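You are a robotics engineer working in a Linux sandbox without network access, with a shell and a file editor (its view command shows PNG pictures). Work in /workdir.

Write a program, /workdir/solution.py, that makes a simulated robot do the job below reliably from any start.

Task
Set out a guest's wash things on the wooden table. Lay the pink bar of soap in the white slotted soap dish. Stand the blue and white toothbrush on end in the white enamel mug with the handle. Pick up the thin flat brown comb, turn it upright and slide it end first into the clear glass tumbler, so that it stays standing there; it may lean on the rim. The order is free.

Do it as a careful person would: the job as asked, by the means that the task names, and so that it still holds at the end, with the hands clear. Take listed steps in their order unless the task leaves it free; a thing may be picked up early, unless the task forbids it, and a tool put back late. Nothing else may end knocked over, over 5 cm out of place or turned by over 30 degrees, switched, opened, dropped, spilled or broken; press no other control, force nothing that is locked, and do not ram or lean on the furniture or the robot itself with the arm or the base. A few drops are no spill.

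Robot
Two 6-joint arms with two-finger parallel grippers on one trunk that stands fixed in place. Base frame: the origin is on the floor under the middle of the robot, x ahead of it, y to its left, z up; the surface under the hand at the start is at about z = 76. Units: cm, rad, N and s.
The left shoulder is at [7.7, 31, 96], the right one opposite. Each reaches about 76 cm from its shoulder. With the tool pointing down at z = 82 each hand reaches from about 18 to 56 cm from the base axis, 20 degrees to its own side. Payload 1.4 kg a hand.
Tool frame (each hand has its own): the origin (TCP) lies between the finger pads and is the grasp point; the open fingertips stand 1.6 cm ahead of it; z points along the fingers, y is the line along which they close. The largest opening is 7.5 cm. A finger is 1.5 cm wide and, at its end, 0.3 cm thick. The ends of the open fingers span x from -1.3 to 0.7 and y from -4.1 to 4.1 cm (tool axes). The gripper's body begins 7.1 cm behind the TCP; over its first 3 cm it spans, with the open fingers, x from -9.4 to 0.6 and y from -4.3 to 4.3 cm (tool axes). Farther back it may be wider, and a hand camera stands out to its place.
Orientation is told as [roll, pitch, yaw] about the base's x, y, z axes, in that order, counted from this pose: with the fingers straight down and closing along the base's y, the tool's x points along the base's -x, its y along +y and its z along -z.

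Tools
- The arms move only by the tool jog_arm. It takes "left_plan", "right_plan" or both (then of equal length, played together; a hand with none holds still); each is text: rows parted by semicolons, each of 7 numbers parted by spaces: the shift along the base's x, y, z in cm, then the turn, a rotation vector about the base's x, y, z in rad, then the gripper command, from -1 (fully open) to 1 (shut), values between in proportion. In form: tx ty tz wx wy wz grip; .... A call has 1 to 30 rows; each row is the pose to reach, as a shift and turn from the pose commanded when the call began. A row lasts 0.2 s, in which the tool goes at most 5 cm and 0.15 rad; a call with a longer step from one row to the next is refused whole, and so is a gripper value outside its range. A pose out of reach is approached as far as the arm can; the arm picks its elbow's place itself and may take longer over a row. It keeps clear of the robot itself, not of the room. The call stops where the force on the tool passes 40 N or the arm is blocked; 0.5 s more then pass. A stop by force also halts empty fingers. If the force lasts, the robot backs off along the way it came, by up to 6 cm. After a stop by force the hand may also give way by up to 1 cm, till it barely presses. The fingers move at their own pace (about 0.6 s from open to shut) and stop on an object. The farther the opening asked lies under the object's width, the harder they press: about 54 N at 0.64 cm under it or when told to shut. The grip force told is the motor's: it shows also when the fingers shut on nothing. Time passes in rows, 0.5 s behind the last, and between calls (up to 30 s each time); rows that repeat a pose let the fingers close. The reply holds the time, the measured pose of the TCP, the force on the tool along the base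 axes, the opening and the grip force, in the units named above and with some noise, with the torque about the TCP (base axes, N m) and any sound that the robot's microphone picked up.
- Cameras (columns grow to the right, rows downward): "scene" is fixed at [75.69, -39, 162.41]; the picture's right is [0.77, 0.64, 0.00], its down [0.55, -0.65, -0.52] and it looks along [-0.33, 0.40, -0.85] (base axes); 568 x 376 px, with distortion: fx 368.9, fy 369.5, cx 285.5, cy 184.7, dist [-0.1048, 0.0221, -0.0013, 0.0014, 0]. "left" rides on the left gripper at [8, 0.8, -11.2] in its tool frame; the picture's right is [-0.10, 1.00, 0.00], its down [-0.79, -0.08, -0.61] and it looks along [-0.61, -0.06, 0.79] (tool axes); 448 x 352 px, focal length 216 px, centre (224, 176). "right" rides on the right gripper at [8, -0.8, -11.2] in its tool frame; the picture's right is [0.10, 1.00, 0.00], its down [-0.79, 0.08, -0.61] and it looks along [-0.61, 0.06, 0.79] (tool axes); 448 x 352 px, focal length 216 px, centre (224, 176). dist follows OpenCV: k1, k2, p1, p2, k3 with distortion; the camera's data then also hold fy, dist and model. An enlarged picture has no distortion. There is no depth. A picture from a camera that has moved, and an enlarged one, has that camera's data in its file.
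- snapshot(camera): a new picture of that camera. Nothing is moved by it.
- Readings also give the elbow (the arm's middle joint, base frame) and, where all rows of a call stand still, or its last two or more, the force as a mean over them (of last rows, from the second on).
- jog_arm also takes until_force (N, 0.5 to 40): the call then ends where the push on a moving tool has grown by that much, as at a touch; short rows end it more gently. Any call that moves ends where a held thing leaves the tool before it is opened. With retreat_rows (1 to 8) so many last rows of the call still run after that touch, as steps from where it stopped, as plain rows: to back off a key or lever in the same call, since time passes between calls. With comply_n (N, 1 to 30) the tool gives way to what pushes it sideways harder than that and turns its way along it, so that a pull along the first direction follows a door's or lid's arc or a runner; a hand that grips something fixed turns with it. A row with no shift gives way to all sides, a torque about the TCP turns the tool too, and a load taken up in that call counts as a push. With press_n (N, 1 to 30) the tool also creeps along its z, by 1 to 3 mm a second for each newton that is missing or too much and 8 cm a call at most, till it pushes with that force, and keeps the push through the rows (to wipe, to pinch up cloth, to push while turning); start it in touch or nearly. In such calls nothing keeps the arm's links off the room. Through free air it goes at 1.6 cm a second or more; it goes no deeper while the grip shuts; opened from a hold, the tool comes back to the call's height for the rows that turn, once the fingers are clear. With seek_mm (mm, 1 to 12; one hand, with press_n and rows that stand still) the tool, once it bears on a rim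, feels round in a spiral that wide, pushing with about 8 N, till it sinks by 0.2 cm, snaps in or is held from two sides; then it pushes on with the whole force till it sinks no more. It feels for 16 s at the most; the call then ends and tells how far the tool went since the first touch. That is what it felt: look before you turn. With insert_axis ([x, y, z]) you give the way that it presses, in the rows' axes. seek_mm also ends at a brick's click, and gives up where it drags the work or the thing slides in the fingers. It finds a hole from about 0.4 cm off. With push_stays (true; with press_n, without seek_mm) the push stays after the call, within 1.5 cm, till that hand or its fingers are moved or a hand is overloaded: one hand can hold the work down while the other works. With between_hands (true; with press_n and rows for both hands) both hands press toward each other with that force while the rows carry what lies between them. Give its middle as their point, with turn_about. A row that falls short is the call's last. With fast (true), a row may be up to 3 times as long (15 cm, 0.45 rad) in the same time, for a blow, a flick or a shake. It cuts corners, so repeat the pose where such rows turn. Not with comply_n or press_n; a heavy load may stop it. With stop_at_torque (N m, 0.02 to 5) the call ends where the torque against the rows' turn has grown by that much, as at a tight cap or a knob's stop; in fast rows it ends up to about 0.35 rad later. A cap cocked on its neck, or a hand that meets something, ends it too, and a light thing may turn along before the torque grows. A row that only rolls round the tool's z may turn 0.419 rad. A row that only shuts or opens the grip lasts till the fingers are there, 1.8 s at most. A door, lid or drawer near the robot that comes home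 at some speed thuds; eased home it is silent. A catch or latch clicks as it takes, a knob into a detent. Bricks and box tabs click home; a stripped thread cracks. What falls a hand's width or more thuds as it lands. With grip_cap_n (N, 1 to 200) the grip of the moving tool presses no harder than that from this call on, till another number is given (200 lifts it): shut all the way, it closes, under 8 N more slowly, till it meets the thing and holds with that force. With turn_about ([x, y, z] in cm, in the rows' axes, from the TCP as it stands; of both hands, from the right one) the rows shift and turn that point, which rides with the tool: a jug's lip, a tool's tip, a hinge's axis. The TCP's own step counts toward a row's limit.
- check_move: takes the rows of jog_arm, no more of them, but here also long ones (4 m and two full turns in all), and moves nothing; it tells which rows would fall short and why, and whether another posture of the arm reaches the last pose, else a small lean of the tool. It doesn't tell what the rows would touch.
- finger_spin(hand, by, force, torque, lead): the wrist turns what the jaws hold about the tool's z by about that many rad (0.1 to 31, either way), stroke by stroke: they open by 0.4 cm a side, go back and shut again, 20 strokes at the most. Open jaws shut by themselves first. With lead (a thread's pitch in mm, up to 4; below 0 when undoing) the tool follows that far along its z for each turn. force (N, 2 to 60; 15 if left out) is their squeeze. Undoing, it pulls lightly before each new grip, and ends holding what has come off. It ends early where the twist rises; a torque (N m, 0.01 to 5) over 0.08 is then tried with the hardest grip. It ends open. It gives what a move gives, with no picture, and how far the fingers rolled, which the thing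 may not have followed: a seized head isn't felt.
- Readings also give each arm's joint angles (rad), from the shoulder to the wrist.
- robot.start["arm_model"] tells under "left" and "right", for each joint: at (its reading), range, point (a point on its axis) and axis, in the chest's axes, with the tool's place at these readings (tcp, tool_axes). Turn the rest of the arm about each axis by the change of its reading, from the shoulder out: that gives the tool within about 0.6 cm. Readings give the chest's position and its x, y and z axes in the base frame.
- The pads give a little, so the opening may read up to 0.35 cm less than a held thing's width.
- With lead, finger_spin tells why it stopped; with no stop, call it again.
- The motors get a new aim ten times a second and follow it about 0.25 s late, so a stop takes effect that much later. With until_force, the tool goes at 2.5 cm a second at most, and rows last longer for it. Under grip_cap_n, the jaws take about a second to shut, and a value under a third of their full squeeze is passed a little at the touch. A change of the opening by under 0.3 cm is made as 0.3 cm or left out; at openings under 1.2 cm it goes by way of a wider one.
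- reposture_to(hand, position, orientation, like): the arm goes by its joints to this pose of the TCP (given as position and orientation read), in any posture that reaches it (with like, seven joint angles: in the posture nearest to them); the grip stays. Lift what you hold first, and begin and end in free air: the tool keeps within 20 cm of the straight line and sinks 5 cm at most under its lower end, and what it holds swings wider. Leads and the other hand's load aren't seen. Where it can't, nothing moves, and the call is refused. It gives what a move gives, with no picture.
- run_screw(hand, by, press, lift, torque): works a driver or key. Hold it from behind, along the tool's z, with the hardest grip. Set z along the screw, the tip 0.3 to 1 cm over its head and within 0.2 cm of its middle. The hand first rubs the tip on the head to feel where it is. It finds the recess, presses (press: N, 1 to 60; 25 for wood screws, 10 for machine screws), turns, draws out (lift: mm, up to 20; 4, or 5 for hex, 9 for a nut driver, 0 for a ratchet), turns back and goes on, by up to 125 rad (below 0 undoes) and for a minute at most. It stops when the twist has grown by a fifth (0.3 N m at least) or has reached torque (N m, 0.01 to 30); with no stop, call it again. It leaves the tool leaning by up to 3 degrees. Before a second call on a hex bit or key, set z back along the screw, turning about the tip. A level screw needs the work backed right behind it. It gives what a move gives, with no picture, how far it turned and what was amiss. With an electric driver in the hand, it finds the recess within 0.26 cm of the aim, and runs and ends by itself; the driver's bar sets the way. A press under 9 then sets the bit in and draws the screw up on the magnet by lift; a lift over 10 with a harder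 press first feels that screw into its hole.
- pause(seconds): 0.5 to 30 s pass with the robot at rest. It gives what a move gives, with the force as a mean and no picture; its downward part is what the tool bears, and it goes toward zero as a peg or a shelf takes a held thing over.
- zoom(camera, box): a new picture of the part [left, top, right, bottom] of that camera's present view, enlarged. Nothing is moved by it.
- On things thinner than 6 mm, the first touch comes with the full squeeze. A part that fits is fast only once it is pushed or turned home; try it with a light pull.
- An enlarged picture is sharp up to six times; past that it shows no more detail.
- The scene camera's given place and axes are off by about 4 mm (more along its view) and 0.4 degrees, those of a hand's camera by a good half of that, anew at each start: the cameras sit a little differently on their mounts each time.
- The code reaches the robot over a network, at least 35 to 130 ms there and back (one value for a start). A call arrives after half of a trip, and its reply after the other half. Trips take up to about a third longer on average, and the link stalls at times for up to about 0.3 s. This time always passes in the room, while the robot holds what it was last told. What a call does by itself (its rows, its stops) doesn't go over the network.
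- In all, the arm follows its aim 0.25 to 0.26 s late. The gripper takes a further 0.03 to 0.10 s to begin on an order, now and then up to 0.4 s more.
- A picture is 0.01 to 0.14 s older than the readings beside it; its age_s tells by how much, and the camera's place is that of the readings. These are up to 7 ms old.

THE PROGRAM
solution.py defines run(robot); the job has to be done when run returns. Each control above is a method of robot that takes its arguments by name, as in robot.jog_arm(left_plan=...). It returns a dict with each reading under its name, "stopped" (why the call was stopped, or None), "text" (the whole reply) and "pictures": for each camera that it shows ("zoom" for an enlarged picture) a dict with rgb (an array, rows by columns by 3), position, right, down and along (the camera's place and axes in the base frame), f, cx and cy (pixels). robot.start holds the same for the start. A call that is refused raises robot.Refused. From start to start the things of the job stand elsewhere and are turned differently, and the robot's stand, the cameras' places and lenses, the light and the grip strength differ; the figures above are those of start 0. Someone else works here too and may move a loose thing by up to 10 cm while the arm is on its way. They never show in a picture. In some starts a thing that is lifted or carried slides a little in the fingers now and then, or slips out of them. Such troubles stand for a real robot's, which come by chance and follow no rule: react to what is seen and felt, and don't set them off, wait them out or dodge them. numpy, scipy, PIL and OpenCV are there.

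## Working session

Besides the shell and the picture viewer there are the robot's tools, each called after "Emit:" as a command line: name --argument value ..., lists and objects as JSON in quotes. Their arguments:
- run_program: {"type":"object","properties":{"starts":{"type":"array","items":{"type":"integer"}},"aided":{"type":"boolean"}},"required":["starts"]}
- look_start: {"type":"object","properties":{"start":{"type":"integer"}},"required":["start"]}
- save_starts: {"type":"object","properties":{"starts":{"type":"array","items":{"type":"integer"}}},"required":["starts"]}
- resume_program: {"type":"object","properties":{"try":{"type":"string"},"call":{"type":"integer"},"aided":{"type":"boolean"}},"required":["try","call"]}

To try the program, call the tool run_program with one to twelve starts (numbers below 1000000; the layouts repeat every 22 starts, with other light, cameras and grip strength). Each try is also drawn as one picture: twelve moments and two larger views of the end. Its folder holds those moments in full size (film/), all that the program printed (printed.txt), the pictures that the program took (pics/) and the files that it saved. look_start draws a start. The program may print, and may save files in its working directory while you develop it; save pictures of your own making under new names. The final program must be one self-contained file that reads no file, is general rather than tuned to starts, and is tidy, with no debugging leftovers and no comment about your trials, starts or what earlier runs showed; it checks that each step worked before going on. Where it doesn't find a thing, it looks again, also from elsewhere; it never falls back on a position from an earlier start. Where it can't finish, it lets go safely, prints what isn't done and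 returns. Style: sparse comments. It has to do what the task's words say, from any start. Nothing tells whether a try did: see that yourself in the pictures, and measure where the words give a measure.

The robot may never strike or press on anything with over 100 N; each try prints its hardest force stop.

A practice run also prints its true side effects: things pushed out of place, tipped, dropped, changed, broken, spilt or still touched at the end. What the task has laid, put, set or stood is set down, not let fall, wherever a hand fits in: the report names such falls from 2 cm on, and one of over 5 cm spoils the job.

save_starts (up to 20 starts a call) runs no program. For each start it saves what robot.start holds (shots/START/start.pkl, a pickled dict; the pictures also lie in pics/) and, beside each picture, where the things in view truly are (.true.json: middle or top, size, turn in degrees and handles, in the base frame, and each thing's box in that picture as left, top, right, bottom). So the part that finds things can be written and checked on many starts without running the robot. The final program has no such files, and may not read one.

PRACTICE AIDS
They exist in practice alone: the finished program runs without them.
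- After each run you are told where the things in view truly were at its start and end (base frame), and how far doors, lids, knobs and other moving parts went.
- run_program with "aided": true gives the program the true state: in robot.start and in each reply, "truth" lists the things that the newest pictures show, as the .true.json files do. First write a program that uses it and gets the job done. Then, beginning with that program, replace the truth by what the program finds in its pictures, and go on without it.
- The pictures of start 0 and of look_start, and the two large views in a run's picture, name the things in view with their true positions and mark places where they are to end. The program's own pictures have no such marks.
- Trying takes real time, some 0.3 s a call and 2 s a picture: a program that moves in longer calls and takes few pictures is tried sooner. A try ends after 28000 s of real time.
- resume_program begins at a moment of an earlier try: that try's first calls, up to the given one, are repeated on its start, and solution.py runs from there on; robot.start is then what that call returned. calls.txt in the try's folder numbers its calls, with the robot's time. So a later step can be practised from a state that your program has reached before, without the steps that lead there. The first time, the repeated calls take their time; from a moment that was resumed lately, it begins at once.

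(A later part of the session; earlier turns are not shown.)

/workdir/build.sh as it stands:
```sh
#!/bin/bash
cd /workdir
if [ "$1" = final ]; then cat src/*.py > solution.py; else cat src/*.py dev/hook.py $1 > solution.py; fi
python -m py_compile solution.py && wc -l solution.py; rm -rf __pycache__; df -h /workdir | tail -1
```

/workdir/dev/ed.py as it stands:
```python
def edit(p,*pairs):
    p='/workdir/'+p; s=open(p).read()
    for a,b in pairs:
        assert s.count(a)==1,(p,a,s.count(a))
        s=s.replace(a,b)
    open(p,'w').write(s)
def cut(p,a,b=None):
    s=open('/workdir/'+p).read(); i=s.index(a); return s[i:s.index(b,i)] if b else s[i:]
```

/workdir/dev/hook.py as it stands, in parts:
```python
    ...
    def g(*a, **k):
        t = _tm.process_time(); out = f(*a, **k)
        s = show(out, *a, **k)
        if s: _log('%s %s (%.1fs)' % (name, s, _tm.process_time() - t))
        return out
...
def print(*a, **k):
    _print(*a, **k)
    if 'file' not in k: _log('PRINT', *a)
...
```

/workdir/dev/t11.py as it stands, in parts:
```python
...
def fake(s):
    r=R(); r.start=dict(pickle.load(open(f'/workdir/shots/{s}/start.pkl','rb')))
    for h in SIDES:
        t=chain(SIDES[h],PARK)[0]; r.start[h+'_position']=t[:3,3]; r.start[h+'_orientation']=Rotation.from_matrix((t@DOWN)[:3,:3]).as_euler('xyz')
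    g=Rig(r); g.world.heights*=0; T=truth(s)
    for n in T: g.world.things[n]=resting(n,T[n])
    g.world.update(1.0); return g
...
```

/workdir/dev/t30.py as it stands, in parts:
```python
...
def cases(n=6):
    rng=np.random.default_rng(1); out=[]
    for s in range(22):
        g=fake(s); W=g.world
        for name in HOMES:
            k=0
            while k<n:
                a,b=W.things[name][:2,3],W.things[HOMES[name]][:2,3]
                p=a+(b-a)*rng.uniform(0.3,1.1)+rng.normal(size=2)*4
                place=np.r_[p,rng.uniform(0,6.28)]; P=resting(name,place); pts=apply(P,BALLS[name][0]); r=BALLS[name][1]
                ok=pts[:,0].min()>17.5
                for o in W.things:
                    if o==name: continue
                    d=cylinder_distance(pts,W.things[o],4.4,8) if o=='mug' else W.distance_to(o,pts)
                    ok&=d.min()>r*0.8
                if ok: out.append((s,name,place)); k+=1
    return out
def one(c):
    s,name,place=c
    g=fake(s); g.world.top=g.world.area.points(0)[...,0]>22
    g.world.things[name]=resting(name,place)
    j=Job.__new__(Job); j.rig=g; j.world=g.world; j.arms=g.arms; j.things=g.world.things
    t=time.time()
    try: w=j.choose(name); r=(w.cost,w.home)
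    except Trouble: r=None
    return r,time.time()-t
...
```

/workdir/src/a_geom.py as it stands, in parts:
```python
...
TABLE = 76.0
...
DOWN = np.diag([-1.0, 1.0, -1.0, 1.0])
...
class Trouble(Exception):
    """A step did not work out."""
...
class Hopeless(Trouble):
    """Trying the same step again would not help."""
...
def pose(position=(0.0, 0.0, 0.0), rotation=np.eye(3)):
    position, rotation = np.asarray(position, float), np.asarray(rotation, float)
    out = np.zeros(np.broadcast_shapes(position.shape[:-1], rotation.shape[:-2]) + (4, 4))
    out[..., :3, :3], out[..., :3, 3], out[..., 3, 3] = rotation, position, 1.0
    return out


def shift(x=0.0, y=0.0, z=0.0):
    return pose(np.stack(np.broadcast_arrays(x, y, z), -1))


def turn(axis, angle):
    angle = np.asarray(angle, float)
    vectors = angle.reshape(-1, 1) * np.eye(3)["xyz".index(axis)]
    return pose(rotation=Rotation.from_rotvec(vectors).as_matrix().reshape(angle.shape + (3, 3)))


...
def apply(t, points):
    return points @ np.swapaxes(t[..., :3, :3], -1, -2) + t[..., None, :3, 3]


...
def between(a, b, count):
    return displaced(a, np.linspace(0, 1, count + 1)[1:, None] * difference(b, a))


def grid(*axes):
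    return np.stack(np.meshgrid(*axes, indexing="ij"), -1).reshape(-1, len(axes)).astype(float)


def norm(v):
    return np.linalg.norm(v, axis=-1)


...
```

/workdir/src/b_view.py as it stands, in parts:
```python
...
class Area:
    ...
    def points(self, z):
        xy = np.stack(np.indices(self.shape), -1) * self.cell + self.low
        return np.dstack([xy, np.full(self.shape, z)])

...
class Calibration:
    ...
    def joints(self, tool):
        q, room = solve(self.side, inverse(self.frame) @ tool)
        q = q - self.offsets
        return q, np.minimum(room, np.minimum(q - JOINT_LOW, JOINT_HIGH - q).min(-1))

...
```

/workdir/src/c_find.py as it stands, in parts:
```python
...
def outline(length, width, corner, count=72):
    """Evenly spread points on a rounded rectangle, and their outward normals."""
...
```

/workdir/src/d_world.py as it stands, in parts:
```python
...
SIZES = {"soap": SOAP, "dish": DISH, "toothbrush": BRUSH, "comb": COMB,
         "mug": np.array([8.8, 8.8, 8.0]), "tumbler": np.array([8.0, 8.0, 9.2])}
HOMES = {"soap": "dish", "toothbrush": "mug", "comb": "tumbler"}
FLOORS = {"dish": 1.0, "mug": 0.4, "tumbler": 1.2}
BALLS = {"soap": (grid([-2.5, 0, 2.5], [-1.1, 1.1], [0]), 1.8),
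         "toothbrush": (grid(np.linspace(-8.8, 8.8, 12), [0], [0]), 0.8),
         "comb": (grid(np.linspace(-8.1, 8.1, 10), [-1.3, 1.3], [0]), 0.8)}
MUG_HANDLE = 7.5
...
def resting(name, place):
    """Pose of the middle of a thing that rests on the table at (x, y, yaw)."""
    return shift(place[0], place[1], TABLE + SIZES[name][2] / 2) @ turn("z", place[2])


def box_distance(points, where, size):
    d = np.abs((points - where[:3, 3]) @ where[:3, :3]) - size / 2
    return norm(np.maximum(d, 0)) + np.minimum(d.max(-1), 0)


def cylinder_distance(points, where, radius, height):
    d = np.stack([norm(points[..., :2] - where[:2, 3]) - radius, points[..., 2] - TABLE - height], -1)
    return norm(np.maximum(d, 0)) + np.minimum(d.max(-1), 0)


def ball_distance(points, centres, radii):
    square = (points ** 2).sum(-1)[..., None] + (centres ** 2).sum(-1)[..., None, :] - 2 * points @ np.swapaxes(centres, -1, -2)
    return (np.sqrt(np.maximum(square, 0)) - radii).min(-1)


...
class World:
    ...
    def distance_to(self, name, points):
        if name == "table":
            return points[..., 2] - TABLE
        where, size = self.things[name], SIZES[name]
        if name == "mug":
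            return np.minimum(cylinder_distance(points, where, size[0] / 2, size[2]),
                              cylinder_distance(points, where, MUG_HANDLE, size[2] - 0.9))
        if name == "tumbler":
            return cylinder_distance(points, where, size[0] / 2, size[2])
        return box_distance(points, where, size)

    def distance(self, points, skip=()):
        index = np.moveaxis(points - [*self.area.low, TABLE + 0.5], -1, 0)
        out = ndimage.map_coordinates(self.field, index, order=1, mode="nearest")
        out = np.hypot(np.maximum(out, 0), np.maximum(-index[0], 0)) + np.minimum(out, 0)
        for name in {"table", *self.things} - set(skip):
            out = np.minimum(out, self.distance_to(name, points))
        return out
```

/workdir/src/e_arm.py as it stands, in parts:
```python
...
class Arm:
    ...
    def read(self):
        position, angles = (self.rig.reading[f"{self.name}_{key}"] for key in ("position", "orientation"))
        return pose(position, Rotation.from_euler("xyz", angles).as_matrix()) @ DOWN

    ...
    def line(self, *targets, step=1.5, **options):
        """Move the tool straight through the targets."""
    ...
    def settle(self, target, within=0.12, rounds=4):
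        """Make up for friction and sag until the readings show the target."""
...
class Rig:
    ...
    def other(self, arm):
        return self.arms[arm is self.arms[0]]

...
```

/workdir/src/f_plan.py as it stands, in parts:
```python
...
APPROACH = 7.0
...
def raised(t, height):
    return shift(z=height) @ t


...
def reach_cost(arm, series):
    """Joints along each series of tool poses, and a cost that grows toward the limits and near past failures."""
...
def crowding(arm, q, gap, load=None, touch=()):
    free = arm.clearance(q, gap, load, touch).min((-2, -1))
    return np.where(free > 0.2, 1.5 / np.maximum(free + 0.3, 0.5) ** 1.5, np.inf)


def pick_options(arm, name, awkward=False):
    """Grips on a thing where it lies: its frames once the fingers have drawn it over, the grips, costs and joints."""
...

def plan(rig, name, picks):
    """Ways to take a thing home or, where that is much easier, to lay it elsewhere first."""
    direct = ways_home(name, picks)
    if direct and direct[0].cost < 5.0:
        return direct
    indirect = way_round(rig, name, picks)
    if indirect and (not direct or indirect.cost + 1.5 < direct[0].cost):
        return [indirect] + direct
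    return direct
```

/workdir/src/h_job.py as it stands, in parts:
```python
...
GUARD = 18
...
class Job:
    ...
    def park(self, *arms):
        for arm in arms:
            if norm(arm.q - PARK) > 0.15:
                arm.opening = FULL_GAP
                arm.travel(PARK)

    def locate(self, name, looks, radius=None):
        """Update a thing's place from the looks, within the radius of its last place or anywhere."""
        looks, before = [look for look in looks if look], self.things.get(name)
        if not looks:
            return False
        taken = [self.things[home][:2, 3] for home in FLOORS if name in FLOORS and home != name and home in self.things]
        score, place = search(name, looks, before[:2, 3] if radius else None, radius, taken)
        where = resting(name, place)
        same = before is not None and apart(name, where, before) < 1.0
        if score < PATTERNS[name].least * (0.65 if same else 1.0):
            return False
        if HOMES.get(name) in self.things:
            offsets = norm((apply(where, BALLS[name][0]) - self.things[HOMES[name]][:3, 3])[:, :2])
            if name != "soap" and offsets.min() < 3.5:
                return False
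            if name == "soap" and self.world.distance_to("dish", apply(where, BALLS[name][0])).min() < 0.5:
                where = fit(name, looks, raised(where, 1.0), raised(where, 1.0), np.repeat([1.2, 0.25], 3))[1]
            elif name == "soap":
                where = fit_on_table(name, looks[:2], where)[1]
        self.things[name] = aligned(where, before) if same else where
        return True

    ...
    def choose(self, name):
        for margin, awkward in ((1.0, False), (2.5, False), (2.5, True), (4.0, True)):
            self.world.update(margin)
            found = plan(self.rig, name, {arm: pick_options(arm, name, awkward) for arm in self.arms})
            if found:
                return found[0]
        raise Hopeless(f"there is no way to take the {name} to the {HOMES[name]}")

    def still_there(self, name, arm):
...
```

Emit:
run_program --starts '[143,154,156,159,162,166]' --aided true

```text
start 143: the program ran to its end; ended at 581 s after 300 calls; force stops 0; side effects: spare comb is still touched; picture: runs/022_start143/film.png
truly, at the start (base frame, cm): bar of soap middle [41.5, 26.8, 77.5], turned 112.0 degrees; soap dish top [49.0, 12.5, 77.0], turned 180.0 degrees; toothbrush middle [21.9, -25.1, 76.8], turned 111.0 degrees; mug top [40.0, -13.1, 76.4], turned 65.0 degrees; comb middle [25.4, 12.5, 76.2], turned 29.0 degrees; wipes pack flap middle [37.7, -50.3, 79.7], turned to -0.0 degrees (shut 0.0, open 176.0); wipes pack middle [37.7, -50.3, 77.8], turned -170.0 degrees; wet wipe middle [37.8, -50.8, 78.3], its own corners [[45.8, -44.2, 78.3], [28.0, -47.2, 78.3], [28.7, -50.9, 78.4], [46.4, -47.9, 78.4]], 66% lying open; enamel mug middle [40.6, -11.7, 80.0], turned 65.0 degrees; tumbler middle [19.9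, -7.3, 80.6], turned -93.0 degrees; sponge middle [50.0, 42.0, 77.6]; soap dish middle [49.0, 12.5, 77.2], turned 180.0 degrees; nail brush middle [48.0, 54.0, 77.7], turned -15.0 degrees
truly, at the end (base frame, cm): bar of soap middle [48.8, 12.7, 78.4], turned 179.0 degrees; soap dish top [49.0, 12.5, 77.0], turned 180.0 degrees; toothbrush middle [40.0, -10.5, 83.7], turned 91.0 degrees; comb middle [16.9, -12.1, 85.7], turned -122.0 degrees; wipes pack flap middle [37.7, -50.3, 79.7], turned to -0.0 degrees (shut 0.0, open 176.0); wet wipe middle [37.8, -50.8, 78.3], its own corners [[45.8, -44.2, 78.3], [28.0, -47.2, 78.3], [28.7, -50.9, 78.4], [46.4, -47.9, 78.4]], 66% lying open; wipes pack middle [37.7, -50.3, 77.8], turned -170.0 degrees
truly, parts that move: wipes pack flap turns from 0 (shut) to 176 (open) degrees: -0 at the start, -0 to -0 on the way, -0 at the end; shampoo bottle lid turns from 0 (shut) to 150 (open) degrees: -0 at the start, -0 to -0 on the way, -0 at the end
Trouble: TEST DROP soap at 0.55 [45.81 20.99 83.34].
Trouble: TEST DROP toothbrush at 0.56 [ 31.54 -25.29  89.57].
Trouble: TEST DROP comb at 0.98 [21.32 -6.95 97.  ].
Trouble: the comb was not found.
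Trouble: the comb was not found.
The soap is in the dish.
The toothbrush is in the mug.
Not done: the comb was not seen in the tumbler.

start 154: the program ran to its end; ended at 470 s after 288 calls; force stops 0; side effects: none; picture: runs/022_start154/film.png
truly, at the start (base frame, cm): bar of soap middle [58.4, 22.8, 77.5], turned -79.0 degrees; soap dish top [61.2, 0.7, 77.0], turned -6.0 degrees; toothbrush middle [39.5, -26.6, 76.8], turned -84.0 degrees; comb middle [34.1, 13.7, 76.2], turned 7.0 degrees; tumbler middle [35.6, -2.4, 80.6], turned -108.0 degrees; enamel mug middle [57.0, -27.4, 80.0], turned -179.0 degrees; nail brush middle [53.0, 54.0, 77.7], turned -15.0 degrees; sponge middle [55.0, 42.0, 77.6]; wipes pack flap middle [42.7, -50.3, 79.7], turned to -0.0 degrees (shut 0.0, open 176.0); wipes pack middle [42.7, -50.4, 77.8], turned -170.0 degrees; wet wipe middle [42.8, -50.8, 78.3], its own corners [[50.8, -44.2, 78.3], [33.0, -47.2, 78.3], [33.7, -50.9, 78.4], [51.4, -47.9, 78.4]], 66% lying open; soap dish middle [61.2, 0.7, 77.2], turned -6.0 degrees
truly, at the end (base frame, cm): bar of soap middle [60.9, 1.5, 78.4], turned 175.0 degrees; soap dish top [61.2, 0.7, 77.0], turned -6.0 degrees; toothbrush middle [61.5, -27.9, 85.9], turned -5.0 degrees; mug top [58.5, -27.4, 76.4], turned -179.0 degrees; comb middle [35.9, 0.0, 84.6], turned 82.0 degrees; wipes pack flap middle [42.7, -50.3, 79.7], turned to -0.0 degrees (shut 0.0, open 176.0); wet wipe middle [42.8, -50.8, 78.3], its own corners [[50.8, -44.2, 78.3], [33.0, -47.2, 78.3], [33.7, -50.9, 78.4], [51.4, -47.9, 78.4]], 66% lying open; wipes pack middle [42.7, -50.4, 77.8], turned -170.0 degrees
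truly, parts that move: wipes pack flap turns from 0 (shut) to 176 (open) degrees: -0 at the start, -0 to -0 on the way, -0 at the end; shampoo bottle lid turns from 0 (shut) to 150 (open) degrees: -0 at the start, -0 to -0 on the way, -0 at the end; soap pump slides from 0 (shut) to 13 (open) mm: -0 at the start, -0 to -0 on the way, -0 at the end; body wash bottle lid turns from 0 (shut) to 150 (open) degrees: -0 at the start, -0 to -0 on the way, -0 at the end
Trouble: the soap is not where it was.
Trouble: the left arm was stopped: stopped in row 8 (left hand): the held thing left the tool; the commanded pose is now the measured one.
Trouble: TEST DROP soap at 0.68 [63.35 10.49 82.94].
Trouble: the left arm was stopped: stopped in row 7 (left hand): the held thing left the tool; the commanded pose is now the measured one.
Trouble: the right arm was stopped: stopped in row 8 (right hand): the held thing left the tool; the commanded pose is now the measured one.
Trouble: TEST DROP comb at 0.66 [46.89  1.21 95.02].
Trouble: the left arm was stopped: stopped in row 9 (left hand): the held thing left the tool; the commanded pose is now the measured one.
Trouble: the left arm was stopped: stopped in row 8 (left hand): the held thing left the tool; the commanded pose is now the measured one.
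The soap is in the dish.
The toothbrush is in the mug.
The comb is in the tumbler.

start 156: the program ran to its end; ended at 356 s after 213 calls; force stops 0; side effects: none; picture: runs/022_start156/film.png
truly, at the start (base frame, cm): bar of soap middle [43.4, 6.9, 77.5], turned -95.0 degrees; soap dish top [54.7, -1.6, 77.0], turned 116.0 degrees; toothbrush middle [27.0, -37.2, 76.8], turned -53.0 degrees; comb middle [32.7, -4.2, 76.2], turned 107.0 degrees; tumbler top [28.3, -19.3, 77.2], turned -98.0 degrees; tumbler middle [28.3, -19.3, 80.6], turned -98.0 degrees; sponge middle [50.0, 37.0, 77.6]; enamel mug middle [52.2, -35.9, 80.0], turned 142.0 degrees; nail brush middle [48.0, 49.0, 77.7], turned -15.0 degrees; wipes pack flap middle [37.7, -55.3, 79.7], turned to -0.0 degrees (shut 0.0, open 176.0); wipes pack middle [37.7, -55.4, 77.8], turned -170.0 degrees; wet wipe middle [37.8, -55.8, 78.3], its own corners [[45.8, -49.2, 78.3], [28.0, -52.2, 78.3], [28.7, -55.9, 78.4], [46.4, -52.9, 78.4]], 66% lying open; waste tub middle [63.0, 55.0, 81.3], turned -90.0 degrees; soap dish middle [54.7, -1.6, 77.2], turned 116.0 degrees
truly, at the end (base frame, cm): bar of soap middle [47.2, 3.3, 77.5], turned -115.0 degrees; soap dish top [54.7, -1.6, 77.0], turned 116.0 degrees; toothbrush middle [55.8, -38.8, 85.9], turned -43.0 degrees; comb middle [30.7, -19.5, 84.6], turned -5.0 degrees; wipes pack flap middle [37.7, -55.3, 79.7], turned to -0.0 degrees (shut 0.0, open 176.0); wet wipe middle [37.8, -55.8, 78.3], its own corners [[45.8, -49.2, 78.3], [28.0, -52.2, 78.3], [28.7, -55.9, 78.4], [46.4, -52.9, 78.4]], 66% lying open; wipes pack middle [37.7, -55.4, 77.8], turned -170.0 degrees; tumbler middle [28.3, -19.3, 80.6], turned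 -98.0 degrees
truly, parts that move: wipes pack flap turns from 0 (shut) to 176 (open) degrees: -0 at the start, -0 to -0 on the way, -0 at the end; shampoo bottle lid turns from 0 (shut) to 150 (open) degrees: -0 at the start, -0 to -0 on the way, -0 at the end; body wash bottle lid turns from 0 (shut) to 150 (open) degrees: -0 at the start, -0 to -0 on the way, -0 at the end
Trouble: TEST DROP soap at 0.56 [50.86  2.35 82.89].
Trouble: there is no way to take the soap to the dish.
Trouble: TEST DROP toothbrush at 0.72 [ 51.9  -34.99 101.37].
Trouble: TEST DROP comb at 0.53 [ 32.96 -11.36  95.15].
Trouble: there is no way to take the soap to the dish.
Not done: the soap was not seen in the dish.
The toothbrush is in the mug.
The comb is in the tumbler.

start 159: the program ran to its end; ended at 517 s after 313 calls; force stops 0; side effects: none; picture: runs/022_start159/film.png
truly, at the start (base frame, cm): bar of soap middle [52.4, 23.5, 77.5], turned -154.0 degrees; soap dish top [56.8, 4.3, 77.0], turned -131.0 degrees; toothbrush middle [30.3, -32.0, 76.8], turned 143.0 degrees; mug top [53.7, -17.9, 76.4], turned -94.0 degrees; comb middle [24.3, 3.6, 76.2], turned 68.0 degrees; tumbler middle [37.2, -9.4, 80.6], turned 51.0 degrees; soap dish middle [56.8, 4.3, 77.2], turned -131.0 degrees; enamel mug middle [53.6, -19.4, 80.0], turned -94.0 degrees; sponge middle [50.0, 42.0, 77.6]
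truly, at the end (base frame, cm): bar of soap middle [56.9, 4.4, 78.4], turned -132.0 degrees; soap dish top [56.8, 4.3, 77.0], turned -131.0 degrees; toothbrush middle [56.4, -16.1, 85.9], turned 34.0 degrees; comb middle [37.8, -11.8, 84.6], turned -75.0 degrees; wipes pack flap middle [37.7, -50.3, 79.7], turned to -0.0 degrees (shut 0.0, open 176.0); wet wipe middle [37.8, -50.8, 78.3], its own corners [[45.8, -44.2, 78.3], [28.0, -47.2, 78.3], [28.7, -50.9, 78.4], [46.4, -47.9, 78.4]], 66% lying open; wipes pack middle [37.7, -50.4, 77.8], turned -170.0 degrees; nail brush middle [48.0, 54.0, 77.7], turned -15.0 degrees
truly, parts that move: wipes pack flap turns from 0 (shut) to 176 (open) degrees: -0 at the start, -0 to -0 on the way, -0 at the end; shampoo bottle lid turns from 0 (shut) to 150 (open) degrees: -0 at the start, -0 to -0 on the way, -0 at the end; soap pump slides from 0 (shut) to 13 (open) mm: -0 at the start, -0 to -0 on the way, -0 at the end
Trouble: the soap is not where it was.
Trouble: TEST DROP soap at 0.58 [57.84 15.09 83.03].
Trouble: the right arm was stopped: stopped in row 7 (right hand): the held thing left the tool; the commanded pose is now the measured one.
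Trouble: TEST DROP toothbrush at 0.53 [ 30.17 -29.21  83.7 ].
Trouble: the right arm was stopped: stopped in row 8 (right hand): the held thing left the tool; the commanded pose is now the measured one.
Trouble: the right arm was stopped: stopped in row 8 (right hand): the held thing left the tool; the commanded pose is now the measured one.
Trouble: TEST DROP comb at 0.68 [34.27 -6.9  93.53].
Trouble: it is not clear how the comb sits in the fingers.
The soap is in the dish.
The toothbrush is in the mug.
The comb is in the tumbler.

start 162: the program ran to its end; ended at 334 s after 203 calls; force stops 0; side effects: none; picture: runs/022_start162/film.png
truly, at the start (base frame, cm): bar of soap middle [43.9, 26.0, 77.5], turned 90.0 degrees; soap dish top [56.9, 20.5, 77.0], turned 9.0 degrees; toothbrush middle [22.8, -27.3, 76.8], turned -89.0 degrees; mug top [53.5, -2.6, 76.4], turned 96.0 degrees; comb middle [25.7, 17.3, 76.2], turned 4.0 degrees; tumbler top [26.5, 2.5, 77.2], turned -35.0 degrees; tumbler middle [26.5, 2.5, 80.6], turned -35.0 degrees; enamel mug middle [53.3, -1.1, 80.0], turned 96.0 degrees; nail brush middle [48.0, 49.0, 77.7], turned -15.0 degrees; sponge middle [50.0, 37.0, 77.6]; soap dish middle [56.9, 20.5, 77.2], turned 9.0 degrees; waste tub middle [63.0, 55.0, 81.3], turned -90.0 degrees
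truly, at the end (base frame, cm): bar of soap middle [57.3, 20.4, 78.4], turned -171.0 degrees; soap dish top [56.7, 20.5, 77.0], turned 9.0 degrees; toothbrush middle [55.3, -5.2, 83.2], turned -57.0 degrees; comb middle [25.7, -0.4, 85.9], turned -104.0 degrees; wipes pack flap middle [37.7, -55.3, 79.7], turned to -0.0 degrees (shut 0.0, open 176.0); wet wipe middle [37.8, -55.8, 78.3], its own corners [[45.8, -49.2, 78.3], [28.0, -52.2, 78.3], [28.7, -55.9, 78.4], [46.4, -52.9, 78.4]], 66% lying open; wipes pack middle [37.7, -55.4, 77.8], turned -170.0 degrees
truly, parts that move: wipes pack flap turns from 0 (shut) to 176 (open) degrees: -0 at the start, -0 to -0 on the way, -0 at the end; soap pump slides from 0 (shut) to 13 (open) mm: -0 at the start, -0 to -0 on the way, -0 at the end; shampoo bottle lid turns from 0 (shut) to 150 (open) degrees: -0 at the start, -0 to -0 on the way, -0 at the end
Trouble: the soap is not where it was.
Trouble: TEST DROP soap at 0.77 [51.74 23.81 83.8 ].
Trouble: TEST DROP toothbrush at 0.54 [ 43.56 -18.8   91.65].
Trouble: TEST DROP comb at 0.48 [26.34  9.24 89.75].
The soap is in the dish.
The toothbrush is in the mug.
The comb is in the tumbler.

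start 166: the program ran to its end; ended at 631 s after 374 calls; force stops 0; side effects: none; picture: runs/022_start166/film.png
truly, at the start (base frame, cm): bar of soap middle [47.1, 22.0, 77.5], turned 136.0 degrees; soap dish top [55.1, 7.3, 77.0], turned -123.0 degrees; toothbrush middle [34.8, -13.0, 76.8], turned -78.0 degrees; mug top [58.8, -21.7, 76.4], turned 124.0 degrees; comb middle [29.5, 19.4, 76.2], turned 66.0 degrees; tumbler top [43.2, -11.0, 77.2], turned -180.0 degrees; tumbler middle [43.2, -11.0, 80.6], turned -180.0 degrees; enamel mug middle [58.0, -20.5, 80.0], turned 124.0 degrees; nail brush middle [53.0, 54.0, 77.7], turned -15.0 degrees; wipes pack flap middle [42.7, -50.3, 79.7], turned to -0.0 degrees (shut 0.0, open 176.0); soap dish middle [55.1, 7.3, 77.2], turned -123.0 degrees; wipes pack middle [42.7, -50.4, 77.8], turned -170.0 degrees; sponge middle [55.0, 42.0, 77.6]; wet wipe middle [42.8, -50.8, 78.3], its own corners [[50.8, -44.2, 78.3], [33.0, -47.2, 78.3], [33.7, -50.9, 78.4], [51.4, -47.9, 78.4]], 66% lying open
truly, at the end (base frame, cm): bar of soap middle [54.8, 7.4, 78.4], turned 55.0 degrees; soap dish top [55.1, 7.3, 77.0], turned -123.0 degrees; toothbrush middle [45.4, -9.3, 85.3], turned 18.0 degrees; mug top [58.8, -21.7, 76.4], turned 124.0 degrees; comb middle [44.2, -9.4, 84.9], turned 65.0 degrees; tumbler top [43.4, -11.1, 77.2], turned -174.0 degrees; wipes pack flap middle [42.7, -50.3, 79.7], turned to -0.0 degrees (shut 0.0, open 176.0); wet wipe middle [42.8, -50.8, 78.3], its own corners [[50.8, -44.2, 78.3], [33.0, -47.2, 78.3], [33.7, -50.9, 78.4], [51.4, -47.9, 78.4]], 66% lying open; wipes pack middle [42.7, -50.4, 77.8], turned -170.0 degrees
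truly, parts that move: wipes pack flap turns from 0 (shut) to 176 (open) degrees: -0 at the start, -0 to -0 on the way, -0 at the end; shampoo bottle lid turns from 0 (shut) to 150 (open) degrees: -0 at the start, -0 to -0 on the way, -0 at the end
Trouble: the soap is not where it was.
Trouble: the left arm was stopped: stopped in row 8 (left hand): the held thing left the tool; the commanded pose is now the measured one.
Trouble: TEST DROP soap at 0.83 [55.38 10.01 82.84].
Trouble: TEST DROP toothbrush at 0.57 [ 44.02 -17.08  97.04].
Trouble: the toothbrush is not where it was.
Trouble: the toothbrush is not where it was.
Trouble: the toothbrush is not where it was.
Trouble: the toothbrush is not where it was.
Trouble: the toothbrush is not where it was.
Trouble: the toothbrush is not where it was.
Trouble: the toothbrush is not where it was.
Trouble: TEST DROP comb at 0.82 [ 46.38 -11.99 100.2 ].
Trouble: the toothbrush is not where it was.
Trouble: the toothbrush is not where it was.
Trouble: the toothbrush is not where it was.
Trouble: the toothbrush is not where it was.
Trouble: the toothbrush is not where it was.
Trouble: the toothbrush is not where it was.
Trouble: the toothbrush is not where it was.
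Trouble: the toothbrush is not where it was.
The soap is in the dish.
Not done: the toothbrush was not seen in the mug.
The comb is in the tumbler.
```

```bash
cd /workdir && cat > dev/e1.py <<'EOF'
exec(open('/workdir/dev/ed.py').read())
edit('src/d_world.py',
(cut('src/d_world.py','def cylinder_distance','def ball_distance'),'''def prism_distance(sideways, points, height):
    """Distance to a solid that stands on the table, from the distance to its outline."""
    above = points[..., 2] - TABLE - height
    return np.hypot(np.maximum(sideways, 0), np.maximum(above, 0)) + np.minimum(np.maximum(sideways, above), 0)


'''),
(cut('src/d_world.py','        if name == "mug":\n            return np.minimum','    def distance(self'),'''        if name == "dish":
            outside = box_distance(points, where, size - [4.8, 4.8, -999]) - 2.4
            return np.minimum(prism_distance(outside, points, FLOORS[name]),
                              prism_distance(abs(outside + 0.4) - 0.4, points, size[2]))
        if name in FLOORS:
            radial = norm(points[..., :2] - where[:2, 3])
            body = prism_distance(radial - size[0] / 2, points, size[2])
            return np.minimum(body, prism_distance(radial - MUG_HANDLE, points, size[2] - 0.9)) if name == "mug" else body
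        return box_distance(points, where, size)

'''))
edit('src/f_plan.py',
('def plan(rig, name, picks):','''def pushes(arm, name):
    """Costs, and tool poses at the start and the end, of pushes with shut fingers that slide a thing into the open."""
    world = arm.rig.world
    where, (points, radius) = world.things[name], BALLS[name]
    side, travel, yaw, lean = grid(np.arange(4) * np.pi / 2, [3, 5, 8], np.arange(12) * np.pi / 6, [-0.3, 0, 0.3, 0.6]).T
    heading = shift(*where[:2, 3], TABLE + 0.9) @ turn("z", np.arctan2(where[1, 0], where[0, 0]) + side)
    back = abs(np.c_[np.cos(side), np.sin(side)]) @ SIZES[name][:2] / 2 + 1.8
    start, end = (heading @ shift(x) @ turn("z", yaw) @ turn("y", -lean) @ DOWN @ shift(z=-1.6)
                  for x in (-back, 1.3 + travel - back))
    rooms = np.array([world.distance(apply(pose(heading[:, :3, 0] * travel[:, None] * share) @ where, points),
                                     ("table", name)).min(1) - radius for share in (0, 0.3, 0.6, 1)])
    q, cost = reach_cost(arm, [raised(start, APPROACH), start, (start + end) / 2, end, raised(end, APPROACH)])
    cost += crowding(arm, q, 0.0, touch=("table", name)) + 8 / np.clip(rooms[-1], 0.1, 3.0) + 0.2 * travel
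    usable = np.isfinite(cost) & (rooms.min(0) > min(rooms[0, 0], 0.5) - 0.3) & (rooms[-1] > rooms[0] + 0.5)
    return [(c, arm, a, b) for c, a, b in zip(cost[usable], start[usable], end[usable])]


def plan(rig, name, picks):'''))
edit('src/h_job.py',
('apply(where, BALLS[name][0])).min() < 0.5:','apply(where, BALLS[name][0])).min() < 1.1:'),
('''        raise Hopeless(f"there is no way to take the {name} to the {HOMES[name]}")
''','''        if name == "soap" and self.push_clear(name):
            raise Trouble(f"the {name} had to be pushed into the open first")
        raise Hopeless(f"there is no way to take the {name} to the {HOMES[name]}")

    def push_clear(self, name):
        options = [option for arm in self.arms for option in pushes(arm, name)]
        if options:
            _, arm, start, end = min(options, key=lambda option: option[0])
            self.park(self.rig.other(arm))
            arm.opening = 0.0
            arm.travel(arm.calibration.joints(raised(start, APPROACH))[0])
            arm.settle(raised(start, APPROACH), 0.3, 2)
            arm.line(start, step=1.0, until_force=GUARD)
            arm.settle(start, 0.2, 2)
            arm.line(end, step=0.7, until_force=GUARD)
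            arm.line(between(end, start, 6)[0], raised(end, APPROACH))
        return bool(options)
'''))
s=open('/workdir/dev/t30.py').read()
s=s.replace("cylinder_distance(pts,W.things[o],4.4,8)","norm(pts[:,:2]-W.things[o][:2,3])-4.4").replace("    t=time.time()\n","    t=time.time(); j.push_clear=lambda n: print(s,place,min([o[0] for a in g.arms for o in pushes(a,n)],default=None))\n")
open('/workdir/dev/t30.py','w').write(s)
EOF
python3 dev/e1.py && time OMP_NUM_THREADS=1 OPENBLAS_NUM_THREADS=1 python3 dev/t30.py 4; grep -n "TEST DROP soap" -B2 -A8 runs/022_start156/log.txt | grep "^[0-9]*-  #" | cut -c1-40
```

```text
0 [59.82  8.08  6.16] None
12 [49.25 11.96  3.97] 9.496340879402686
17 [62.   -0.44  2.63] 7.668937167650969
0 [63.67  8.44  5.96] None
20 [67.22  5.12  1.91] None
soap 88 none 5 relay 3 tmax 5.1
toothbrush 88 none 1 relay 38 tmax 2.7
comb 88 none 0 relay 5 tmax 4.3
70-  #47 t80.2 l n3  d=[0. 0. 0.] tool=[
71-  #48 t84.2 l n3  d=[0. 0. 0.] tool=[
73-  #49 t85.0 l n1  d=[0. 0. 0.] tool=[
74-  #50 t86.3 l n3  d=[0. 0. 0.] tool=[
75-  #51 t88.3 l n7  d=[-0.12  1.91  5.7
76-  #52 t89.1 r n1  d=[0. 0. 0.] tool=[
77-  #53 t94.9 l n24  d=[-40.53  48.52  
real	1m28.080s
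user	2m47.403s
sys	0m2.892s
```

```bash
cd /workdir && cat > dev/e1.py <<'EOF'
exec(open('/workdir/dev/ed.py').read())
edit('src/f_plan.py',('[3, 5, 8], np.arange(12) * np.pi / 6, [-0.3, 0, 0.3, 0.6]).T','[3, 5, 8, 11], np.arange(12) * np.pi / 6, [0, 0.3, 0.6, 0.8]).T'))
EOF
python3 dev/e1.py; cat > dev/t36.py <<'EOF'
exec(open('/workdir/dev/t11.py').read().split("if __name__")[0])
for s,name,place in pickle.load(open('/workdir/dev/none.pkl','rb'))+[(2,'soap',np.array([47.2,3.3,np.radians(65)]))]:
    if name!='soap': continue
    g=fake(s); g.world.things[name]=resting(name,place); t=time.time()
    o=min([o for a in g.arms for o in pushes(a,name)],key=lambda o:o[0],default=None)
    print(s,place,o and (round(o[0],1),o[1].name,o[2][:3,3],o[3][:3,3]),'%.1f'%(time.time()-t),[len(pick_options(a,name,True)[0]) for a in g.arms])
EOF
python3 dev/t36.py; ./build.sh
```

```text
0 [63.67  8.44  5.96] None 0.8 [0, 0]
0 [59.82  8.08  6.16] (np.float64(6.5), 'left', array([64.78,  7.46, 78.01]), array([52.58,  8.98, 78.01])) 0.8 [0, 0]
12 [49.25 11.96  3.97] (np.float64(5.6), 'left', array([52.76, 17.1 , 78.22]), array([44.42,  8.06, 78.22])) 0.9 [0, 0]
17 [62.   -0.44  2.63] (np.float64(5.4), 'left', array([56.06,  3.57, 78.01]), array([61.55,  0.48, 78.01])) 0.8 [0, 0]
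20 [67.22  5.12  1.91] None 0.8 [0, 0]
2 [47.2   3.3   1.13] (np.float64(5.5), 'left', array([43.56, -1.79, 78.01]), array([48.76,  9.36, 78.01])) 0.8 [36, 17]
1801 solution.py
/dev/vda        252G  5.9G   76G   8% /
```

Emit:
resume_program --try "022_start156" --call 53 --aided true

```text
start 156: the program ran to its end; ended at 575 s after 263 calls; force stops 0; side effects: soap dish was pushed out of place; picture: runs/023_start156/film.png
truly, at the start (base frame, cm): bar of soap middle [43.4, 6.9, 77.5], turned -95.0 degrees; soap dish top [54.7, -1.6, 77.0], turned 116.0 degrees; toothbrush middle [27.0, -37.2, 76.8], turned -53.0 degrees; comb middle [32.7, -4.2, 76.2], turned 107.0 degrees; tumbler top [28.3, -19.3, 77.2], turned -98.0 degrees; tumbler middle [28.3, -19.3, 80.6], turned -98.0 degrees; sponge middle [50.0, 37.0, 77.6]; enamel mug middle [52.2, -35.9, 80.0], turned 142.0 degrees; nail brush middle [48.0, 49.0, 77.7], turned -15.0 degrees; wipes pack flap middle [37.7, -55.3, 79.7], turned to -0.0 degrees (shut 0.0, open 176.0); wipes pack middle [37.7, -55.4, 77.8], turned -170.0 degrees; wet wipe middle [37.8, -55.8, 78.3], its own corners [[45.8, -49.2, 78.3], [28.0, -52.2, 78.3], [28.7, -55.9, 78.4], [46.4, -52.9, 78.4]], 66% lying open; waste tub middle [63.0, 55.0, 81.3], turned -90.0 degrees; soap dish middle [54.7, -1.6, 77.2], turned 116.0 degrees
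truly, at the end (base frame, cm): bar of soap middle [50.1, 18.1, 78.4], turned -36.0 degrees; soap dish top [50.5, 18.1, 77.0], turned 145.0 degrees; toothbrush middle [56.4, -35.9, 85.9], turned 17.0 degrees; mug top [53.5, -36.8, 76.4], turned 142.0 degrees; comb middle [30.7, -19.5, 84.6], turned -4.0 degrees; wipes pack flap middle [37.7, -55.3, 79.7], turned to -0.0 degrees (shut 0.0, open 176.0); wet wipe middle [37.8, -55.8, 78.3], its own corners [[45.8, -49.2, 78.3], [28.0, -52.2, 78.3], [28.7, -55.9, 78.4], [46.4, -52.9, 78.4]], 66% lying open; wipes pack middle [37.7, -55.4, 77.8], turned -170.0 degrees; tumbler middle [28.3, -19.3, 80.6], turned -98.0 degrees
truly, parts that move: wipes pack flap turns from 0 (shut) to 176 (open) degrees: -0 at the start, -0 to -0 on the way, -0 at the end; shampoo bottle lid turns from 0 (shut) to 150 (open) degrees: -0 at the start, -0 to -0 on the way, -0 at the end; body wash bottle lid turns from 0 (shut) to 150 (open) degrees: -0 at the start, -0 to -0 on the way, -0 at the end
Trouble: the soap has slipped out.
Trouble: the soap has slipped out.
Trouble: the fingers missed the soap.
Trouble: the soap had to be pushed into the open first.
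The soap is in the dish.
The toothbrush is in the mug.
The comb is in the tumbler.
```

```bash
cd /workdir && sed -n '/^plan/,$p' runs/023_start156/log.txt | grep -vE "^settle|^register|^hand|^scene" | sed -E 's/ +/ /g' | cut -c1-150 | head -90
```

```text
plan ==== soap NONE (0.0s)
plan ==== soap NONE (0.0s)
plan ==== soap 5.3 left flip1 lean 16 along 0.3 -> None [46. 17.5 77.5] dn 20 (5.3s)
 #34 t159.6 l n28 d=[ 38.34 -49.89 -15.61] tool=[47.83 3.04 85.69] F=[-2. 2. -0.] gap 7.47 gf 0 
 #35 t160.6 l n2 d=[ 0.38 -0.18 -0.33] tool=[48.42 2.72 85.28] F=[-9. 5. -0.] gap 7.47 gf 0 
fit_on_table soap 0.67 d=[0.1 0. 0.2] at [48.2 2.6 77.5] tilt 0 | true ([47.2, 3.3, 77.5], 0) (0.1s)
 #37 t162.8 l n4 d=[-0.52 0.07 -2.59] tool=[48.39 2.87 83.15] F=[-0. 0. 2.] gap 7.47 gf 0 
 #38 t163.8 l n2 d=[-0.16 0.07 -0.76] tool=[48.09 3.01 82.11] F=[-4. 1. -0.] gap 7.47 gf 0 
 #39 t164.7 l n2 d=[ 0.16 -0.06 0.24] tool=[48.1 3.01 82.12] F=[-2. 1. 0.] gap 7.47 gf 0 
fit_on_table soap 0.62 d=[0.1 0. 0.3] at [48.3 2.7 77.5] tilt 0 | true ([47.2, 3.3, 77.5], 0) (0.1s)
 #41 t167.5 l n6 {'until_force': 18} d=[ 0.05 0.07 -3.46] tool=[48.35 2.84 79.08] F=[-1. -0. 2.] gap 7.47 gf 0 
 #42 t168.5 l n2 d=[-0.07 0.21 -0.72] tool=[48.19 3.01 78.49] F=[ 0. -0. 3.] gap 7.47 gf 0 
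 #43 t169.5 l n2 d=[ 0.1 0.04 -0.13] tool=[48.24 3.03 78.46] F=[-5. 2. 3.] gap 7.47 gf 0 
 #44 t175.5 l n3 {'grip_cap_n': 30} d=[0. 0. 0.] tool=[48.57 2.93 78.46] F=[-3. 1. 3.] gap 5.73 gf 29 
 #45 t177.6 l n8 d=[ 0.01 -0.22 7.85] tool=[47.95 3.09 84.57] F=[-4. 3. -2.] gap 1.14 gf 0 
 #46 t179.8 l n8 d=[-2.6 14.34 -0.07] tool=[45.64 17.35 85.1 ] F=[ 5. -2. -1.] gap 0.00 gf 40 
 #47 t180.8 l n2 d=[0.22 0.42 0.24] tool=[45.75 17.83 85.19] F=[ 2. -1. -1.] gap 0.00 gf 40 
fit_in_hand soap 0.13 n2 d=[-1. -0.1 -2.8 0.4 71.9 1. ] at [45.1 17.2 87.1] tilt 71 | true ([47.1, 3.5, 77.5], 11) (0.7s)
 #50 t187.8 r n25 d=[31.89 57.7 -1.94] tool=[41.62 1.89 98.45] F=[-6. -5. -4.] gap 7.50 gf 0 
 #51 t188.6 r n1 d=[0. 0. 0.] tool=[41.63 1.89 98.46] F=[-4. -2. -1.] gap 7.50 gf 0 
watch [45.8 17.64 84.76] True (0.8s)
 #53 t194.9 r n25 d=[-31.89 -57.7 1.94] tool=[ 10.75 -54.88 100.35] F=[ 2. -4. 2.] gap 7.50 gf 0 
fit_in_hand soap 0.02 n3 d=[-0.8 0. 0.2 0.2 -0.3 0.2] at [45.9 16.7 84.4] tilt 0 | true ([47.1, 3.5, 77.5], 11) (0.9s)
PRINT Trouble: the soap has slipped out.
 #54 t196.6 l n1 d=[0. 0. 0.] tool=[45.73 17.79 85.23] F=[ 2. -1. 0.] gap 0.00 gf 40 
 #55 t197.9 l n3 d=[0. 0. 0.] tool=[45.74 17.85 85.24] F=[ 2. -1. -1.] gap 2.49 gf 0 
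 #56 t199.7 l n6 d=[-0.91 0.52 5.48] tool=[44.69 18.5 90.24] F=[-0. -0. -2.] gap 2.49 gf 0 
 #57 t200.5 r n1 d=[0. 0. 0.] tool=[ 10.73 -54.87 100.34] F=[ 1. -3. 2.] gap 7.50 gf 0 
 #58 t206.1 l n25 d=[-34.99 34.6 9.87] tool=[ 8.7 54.71 100.39] F=[1. 3. 0.] gap 7.50 gf 0 
search dish 1.09 [ 55.45 -2.39 109.44] (0.4s)
search soap 1.01 [48.02 2.75 61.97] (0.2s)
fit_on_table soap 0.76 d=[-0. -0. 0.1] at [48. 2.7 77.5] tilt 0 | true ([47.1, 3.5, 77.5], 11) (0.1s)
plan ==== soap NONE (0.0s)
plan ==== soap NONE (0.0s)
plan ==== soap 5.8 right flip0 lean 16 along -0.3 -> dish [55.45 -2.39 78.5 ] dn 20 (5.9s)
 #61 t219.1 r n25 d=[ 37.94 58.37 -14.82] tool=[47.65 2.71 85.68] F=[-4. -4. 0.] gap 7.50 gf 0 
fit_on_table soap 0.73 d=[ 0.2 -0.1 0.8] at [48.2 2.9 77.5] tilt 0 | true ([47.1, 3.5, 77.5], 11) (0.1s)
 #63 t221.2 r n4 d=[ 0.16 0.21 -3.05] tool=[48.02 2.89 83.08] F=[-1. -0. 2.] gap 7.50 gf 0 
 #64 t222.2 r n2 d=[-0.09 -0.21 -0.73] tool=[47.95 2.57 82.21] F=[-0. 0. 2.] gap 7.50 gf 0 
fit_on_table soap 0.68 d=[-0.1 -0. -0.2] at [48.1 2.8 77.5] tilt 0 | true ([47.1, 3.5, 77.5], 11) (0.1s)
 #66 t225.3 r n6 {'until_force': 18} d=[ 0.08 0.15 -3.24] tool=[48.02 2.65 79.1 ] F=[-3. -3. 2.] gap 7.50 gf 0 
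 #67 t226.2 r n2 d=[-0.14 -0.08 -0.73] tool=[47.93 2.6 78.73] F=[-5. -5. 3.] gap 7.50 gf 0 
 #68 t227.2 r n2 d=[-0.05 -0.03 -0.36] tool=[47.91 2.65 78.71] F=[-5. -5. 4.] gap 7.50 gf 0 
 #69 t233.2 r n3 {'grip_cap_n': 30} d=[0. 0. 0.] tool=[48.29 2.65 78.66] F=[-4. -3. 2.] gap 5.82 gf 28 
 #70 t235.4 r n8 d=[0.17 0.01 8.1 ] tool=[47.01 2.05 83.09] F=[-1. -0. -5.] gap 5.64 gf 26 
 #71 t238.0 r n10 d=[ 7.63 -5.02 -2.1 ] tool=[54.52 -3.08 82.48] F=[-10. -6. -2.] gap 5.64 gf 26 
 #72 t239.0 r n2 d=[0.88 0.36 0.82] tool=[55.08 -2.91 82.64] F=[-7. -4. -3.] gap 5.64 gf 26 
search dish 0.71 [ 62.66 -0.15 137.44] (0.3s)
search dish 0.82 [ 62.91 -1.99 161.75] (0.3s)
fit_in_hand soap 0.32 n2 d=[-0.3 0.3 0.3 0.4 6.6 0.6] at [54.9 -2.7 81.5] tilt 7 | true ([53.8, -1.8, 81.5], 11) (0.7s)
plan ==== soap 3.7 right flip0 lean 16 along -0.7 -> None [46. 4. 77.5] dn 20 (3.8s)
 #75 t247.1 r n7 d=[-10.47 5.91 1.61] tool=[45.21 2.63 83.46] F=[ 3. 3. -3.] gap 5.64 gf 27 
 #76 t248.1 r n2 d=[0.89 0.68 1.5 ] tool=[46.03 3.26 84.53] F=[ 4. 4. -4.] gap 5.64 gf 26 
fit_in_hand soap 0.34 n2 d=[ 0.5 -0.2 0.1 0.3 -0.8 0.5] at [45.9 3.7 83.2] tilt 1 | true ([44.8, 4.3, 83.4], 12) (0.7s)
 #79 t251.5 r n6 d=[-0.9 -0.36 -5.23] tool=[45.56 3.52 81.91] F=[-0. 0. 2.] gap 5.64 gf 26 
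 #80 t252.5 r n2 d=[ 0.34 0.25 -0.13] tool=[45.81 3.69 81.6 ] F=[-3. -3. 1.] gap 5.64 gf 26 
 #81 t254.4 r n6 {'until_force': 18} d=[-0.33 -0.2 -2.87] tool=[46.28 4. 79.96] F=[-2. 1. 3.] gap 5.67 gf 28 
 #82 t255.3 r n2 d=[-0.37 -0.21 -1.23] tool=[46. 3.97 78.86] F=[-4. -3. 3.] gap 5.76 gf 33 
 #83 t256.5 r n3 d=[0. 0. 0.] tool=[45.93 3.94 78.72] F=[-1. -1. 3.] gap 6.75 gf 0 
 #84 t258.5 r n7 d=[0.36 0.13 6.24] tool=[45.61 3.5 82.51] F=[-1. 0. -2.] gap 6.75 gf 0 
 #85 t264.5 r n27 d=[-36.11 -59.97 16.24] tool=[ 10.85 -54.95 100.69] F=[ 1. 0. -1.] gap 7.44 gf 0 
search dish 1.08 [ 54.36 2.86 133.84] (0.3s)
search soap 1.01 [45.81 4.22 88.45] (0.1s)
fit soap 0.69 (0.1s)
plan ==== soap NONE (0.0s)
plan ==== soap NONE (0.0s)
plan ==== soap 4.3 left flip1 lean 25 along 0.4 -> dish [54.36 2.86 78.5 ] dn 27 (0.2s)
 #88 t271.8 l n25 d=[ 35.82 -48.17 -15.48] tool=[45.36 4.93 85.81] F=[-2. 1. 2.] gap 7.50 gf 0 
 #89 t272.8 l n2 d=[ 0.43 -0.15 -0.25] tool=[45.92 4.59 85.54] F=[-5. 2. -0.] gap 7.50 gf 0 
fit_on_table soap 0.59 d=[ 0.1 0.1 -0.2] at [45.9 4.5 77.7] tilt 4 | true ([44.9, 5.0, 77.5], 0) (0.1s)
 #91 t275.1 l n4 d=[-0.51 0.28 -2.83] tool=[45.74 4.67 83.23] F=[ 1. -1. 1.] gap 7.50 gf 0 
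 #92 t276.1 l n2 d=[-0.01 0.25 -0.69] tool=[45.64 4.93 82.41] F=[-1. -0. 2.] gap 7.50 gf 0 
fit_on_table soap 0.46 d=[ 0.1 0.1 -4. ] at [45.8 4.6 77.7] tilt 4 | true ([44.9, 5.0, 77.5], 0) (0.1s)
 #94 t279.0 l n6 {'until_force': 18} d=[-0.09 -0.14 -3.34] tool=[45.59 4.85 78.96] F=[ 0. -1. 2.] gap 7.50 gf 0 
 #95 t280.1 l n2 d=[ 0.07 0.15 -0.46] tool=[45.57 4.9 78.68] F=[-5. 0. 3.] gap 7.50 gf 0 
 #96 t281.1 l n2 d=[ 0.1 0.11 -0.2 ] tool=[45.58 4.91 78.66] F=[-5. 2. 4.] gap 7.50 gf 0 
 #97 t287.1 l n3 {'grip_cap_n': 30} d=[0. 0. 0.] tool=[45.96 4.9 78.71] F=[-3. 0. 4.] gap 5.64 gf 29 
 #98 t289.3 l n8 d=[-0.13 -0.27 7.66] tool=[45.35 5.14 84.91] F=[ 2. -2. -3.] gap 1.35 gf 0 
 #99 t291.6 l n9 d=[ 8.41 -1.85 -2.36] tool=[53.86 3.12 83.73] F=[-5. 4. 0.] gap 0.00 gf 40 
 #100 t292.6 l n2 d=[ 0.14 -0.08 -0.52] tool=[54.03 3.01 83. ] F=[-6. 4. 0.] gap 0.00 gf 40 
search dish 1.00 [ 54.72 3.41 133.59] (0.3s)
fit_in_hand soap 0.10 n2 d=[ 2. 0.4 0. -0.7 -2.2 0.8] at [53.5 4.6 81.4] tilt 2 | true ([44.7, 5.0, 77.5], 11) (0.7s)
 #103 t299.6 r n22 d=[36.84 44.82 -6.8 ] tool=[ 46.33 -11.13 93.24] F=[-2. -0. 0.] gap 7.44 gf 0 
 #104 t300.4 r n1 d=[0. 0. 0.] tool=[ 46.33 -11.13 93.24] F=[-3. -2. -0.] gap 7.44 gf 0 
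watch [54.55 3.12 79.7 ] True (1.0s)
 #106 t306.3 r n22 d=[-36.84 -44.82 6.8 ] tool=[ 10.63 -55. 100.42] F=[ 0. 0. -2.] gap 7.44 gf 0 
fit_in_hand soap 0.16 n3 d=[-0.7 -0. -5.4 -0.8 55.8 -0.9] at [52.6 3. 87.2] tilt 54 | true ([44.7, 5.0, 77.5], 11) (1.2s)
PRINT Trouble: the soap has slipped out.
 #107 t308.3 l n1 d=[0. 0. 0.] tool=[54.04 3.02 82.97] F=[-4. 3. 0.] gap 0.00 gf 40 
 #108 t309.6 l n3 d=[0. 0. 0.] tool=[54.04 3.03 82.97] F=[-3. 2. 1.] gap 2.49 gf 0 
```

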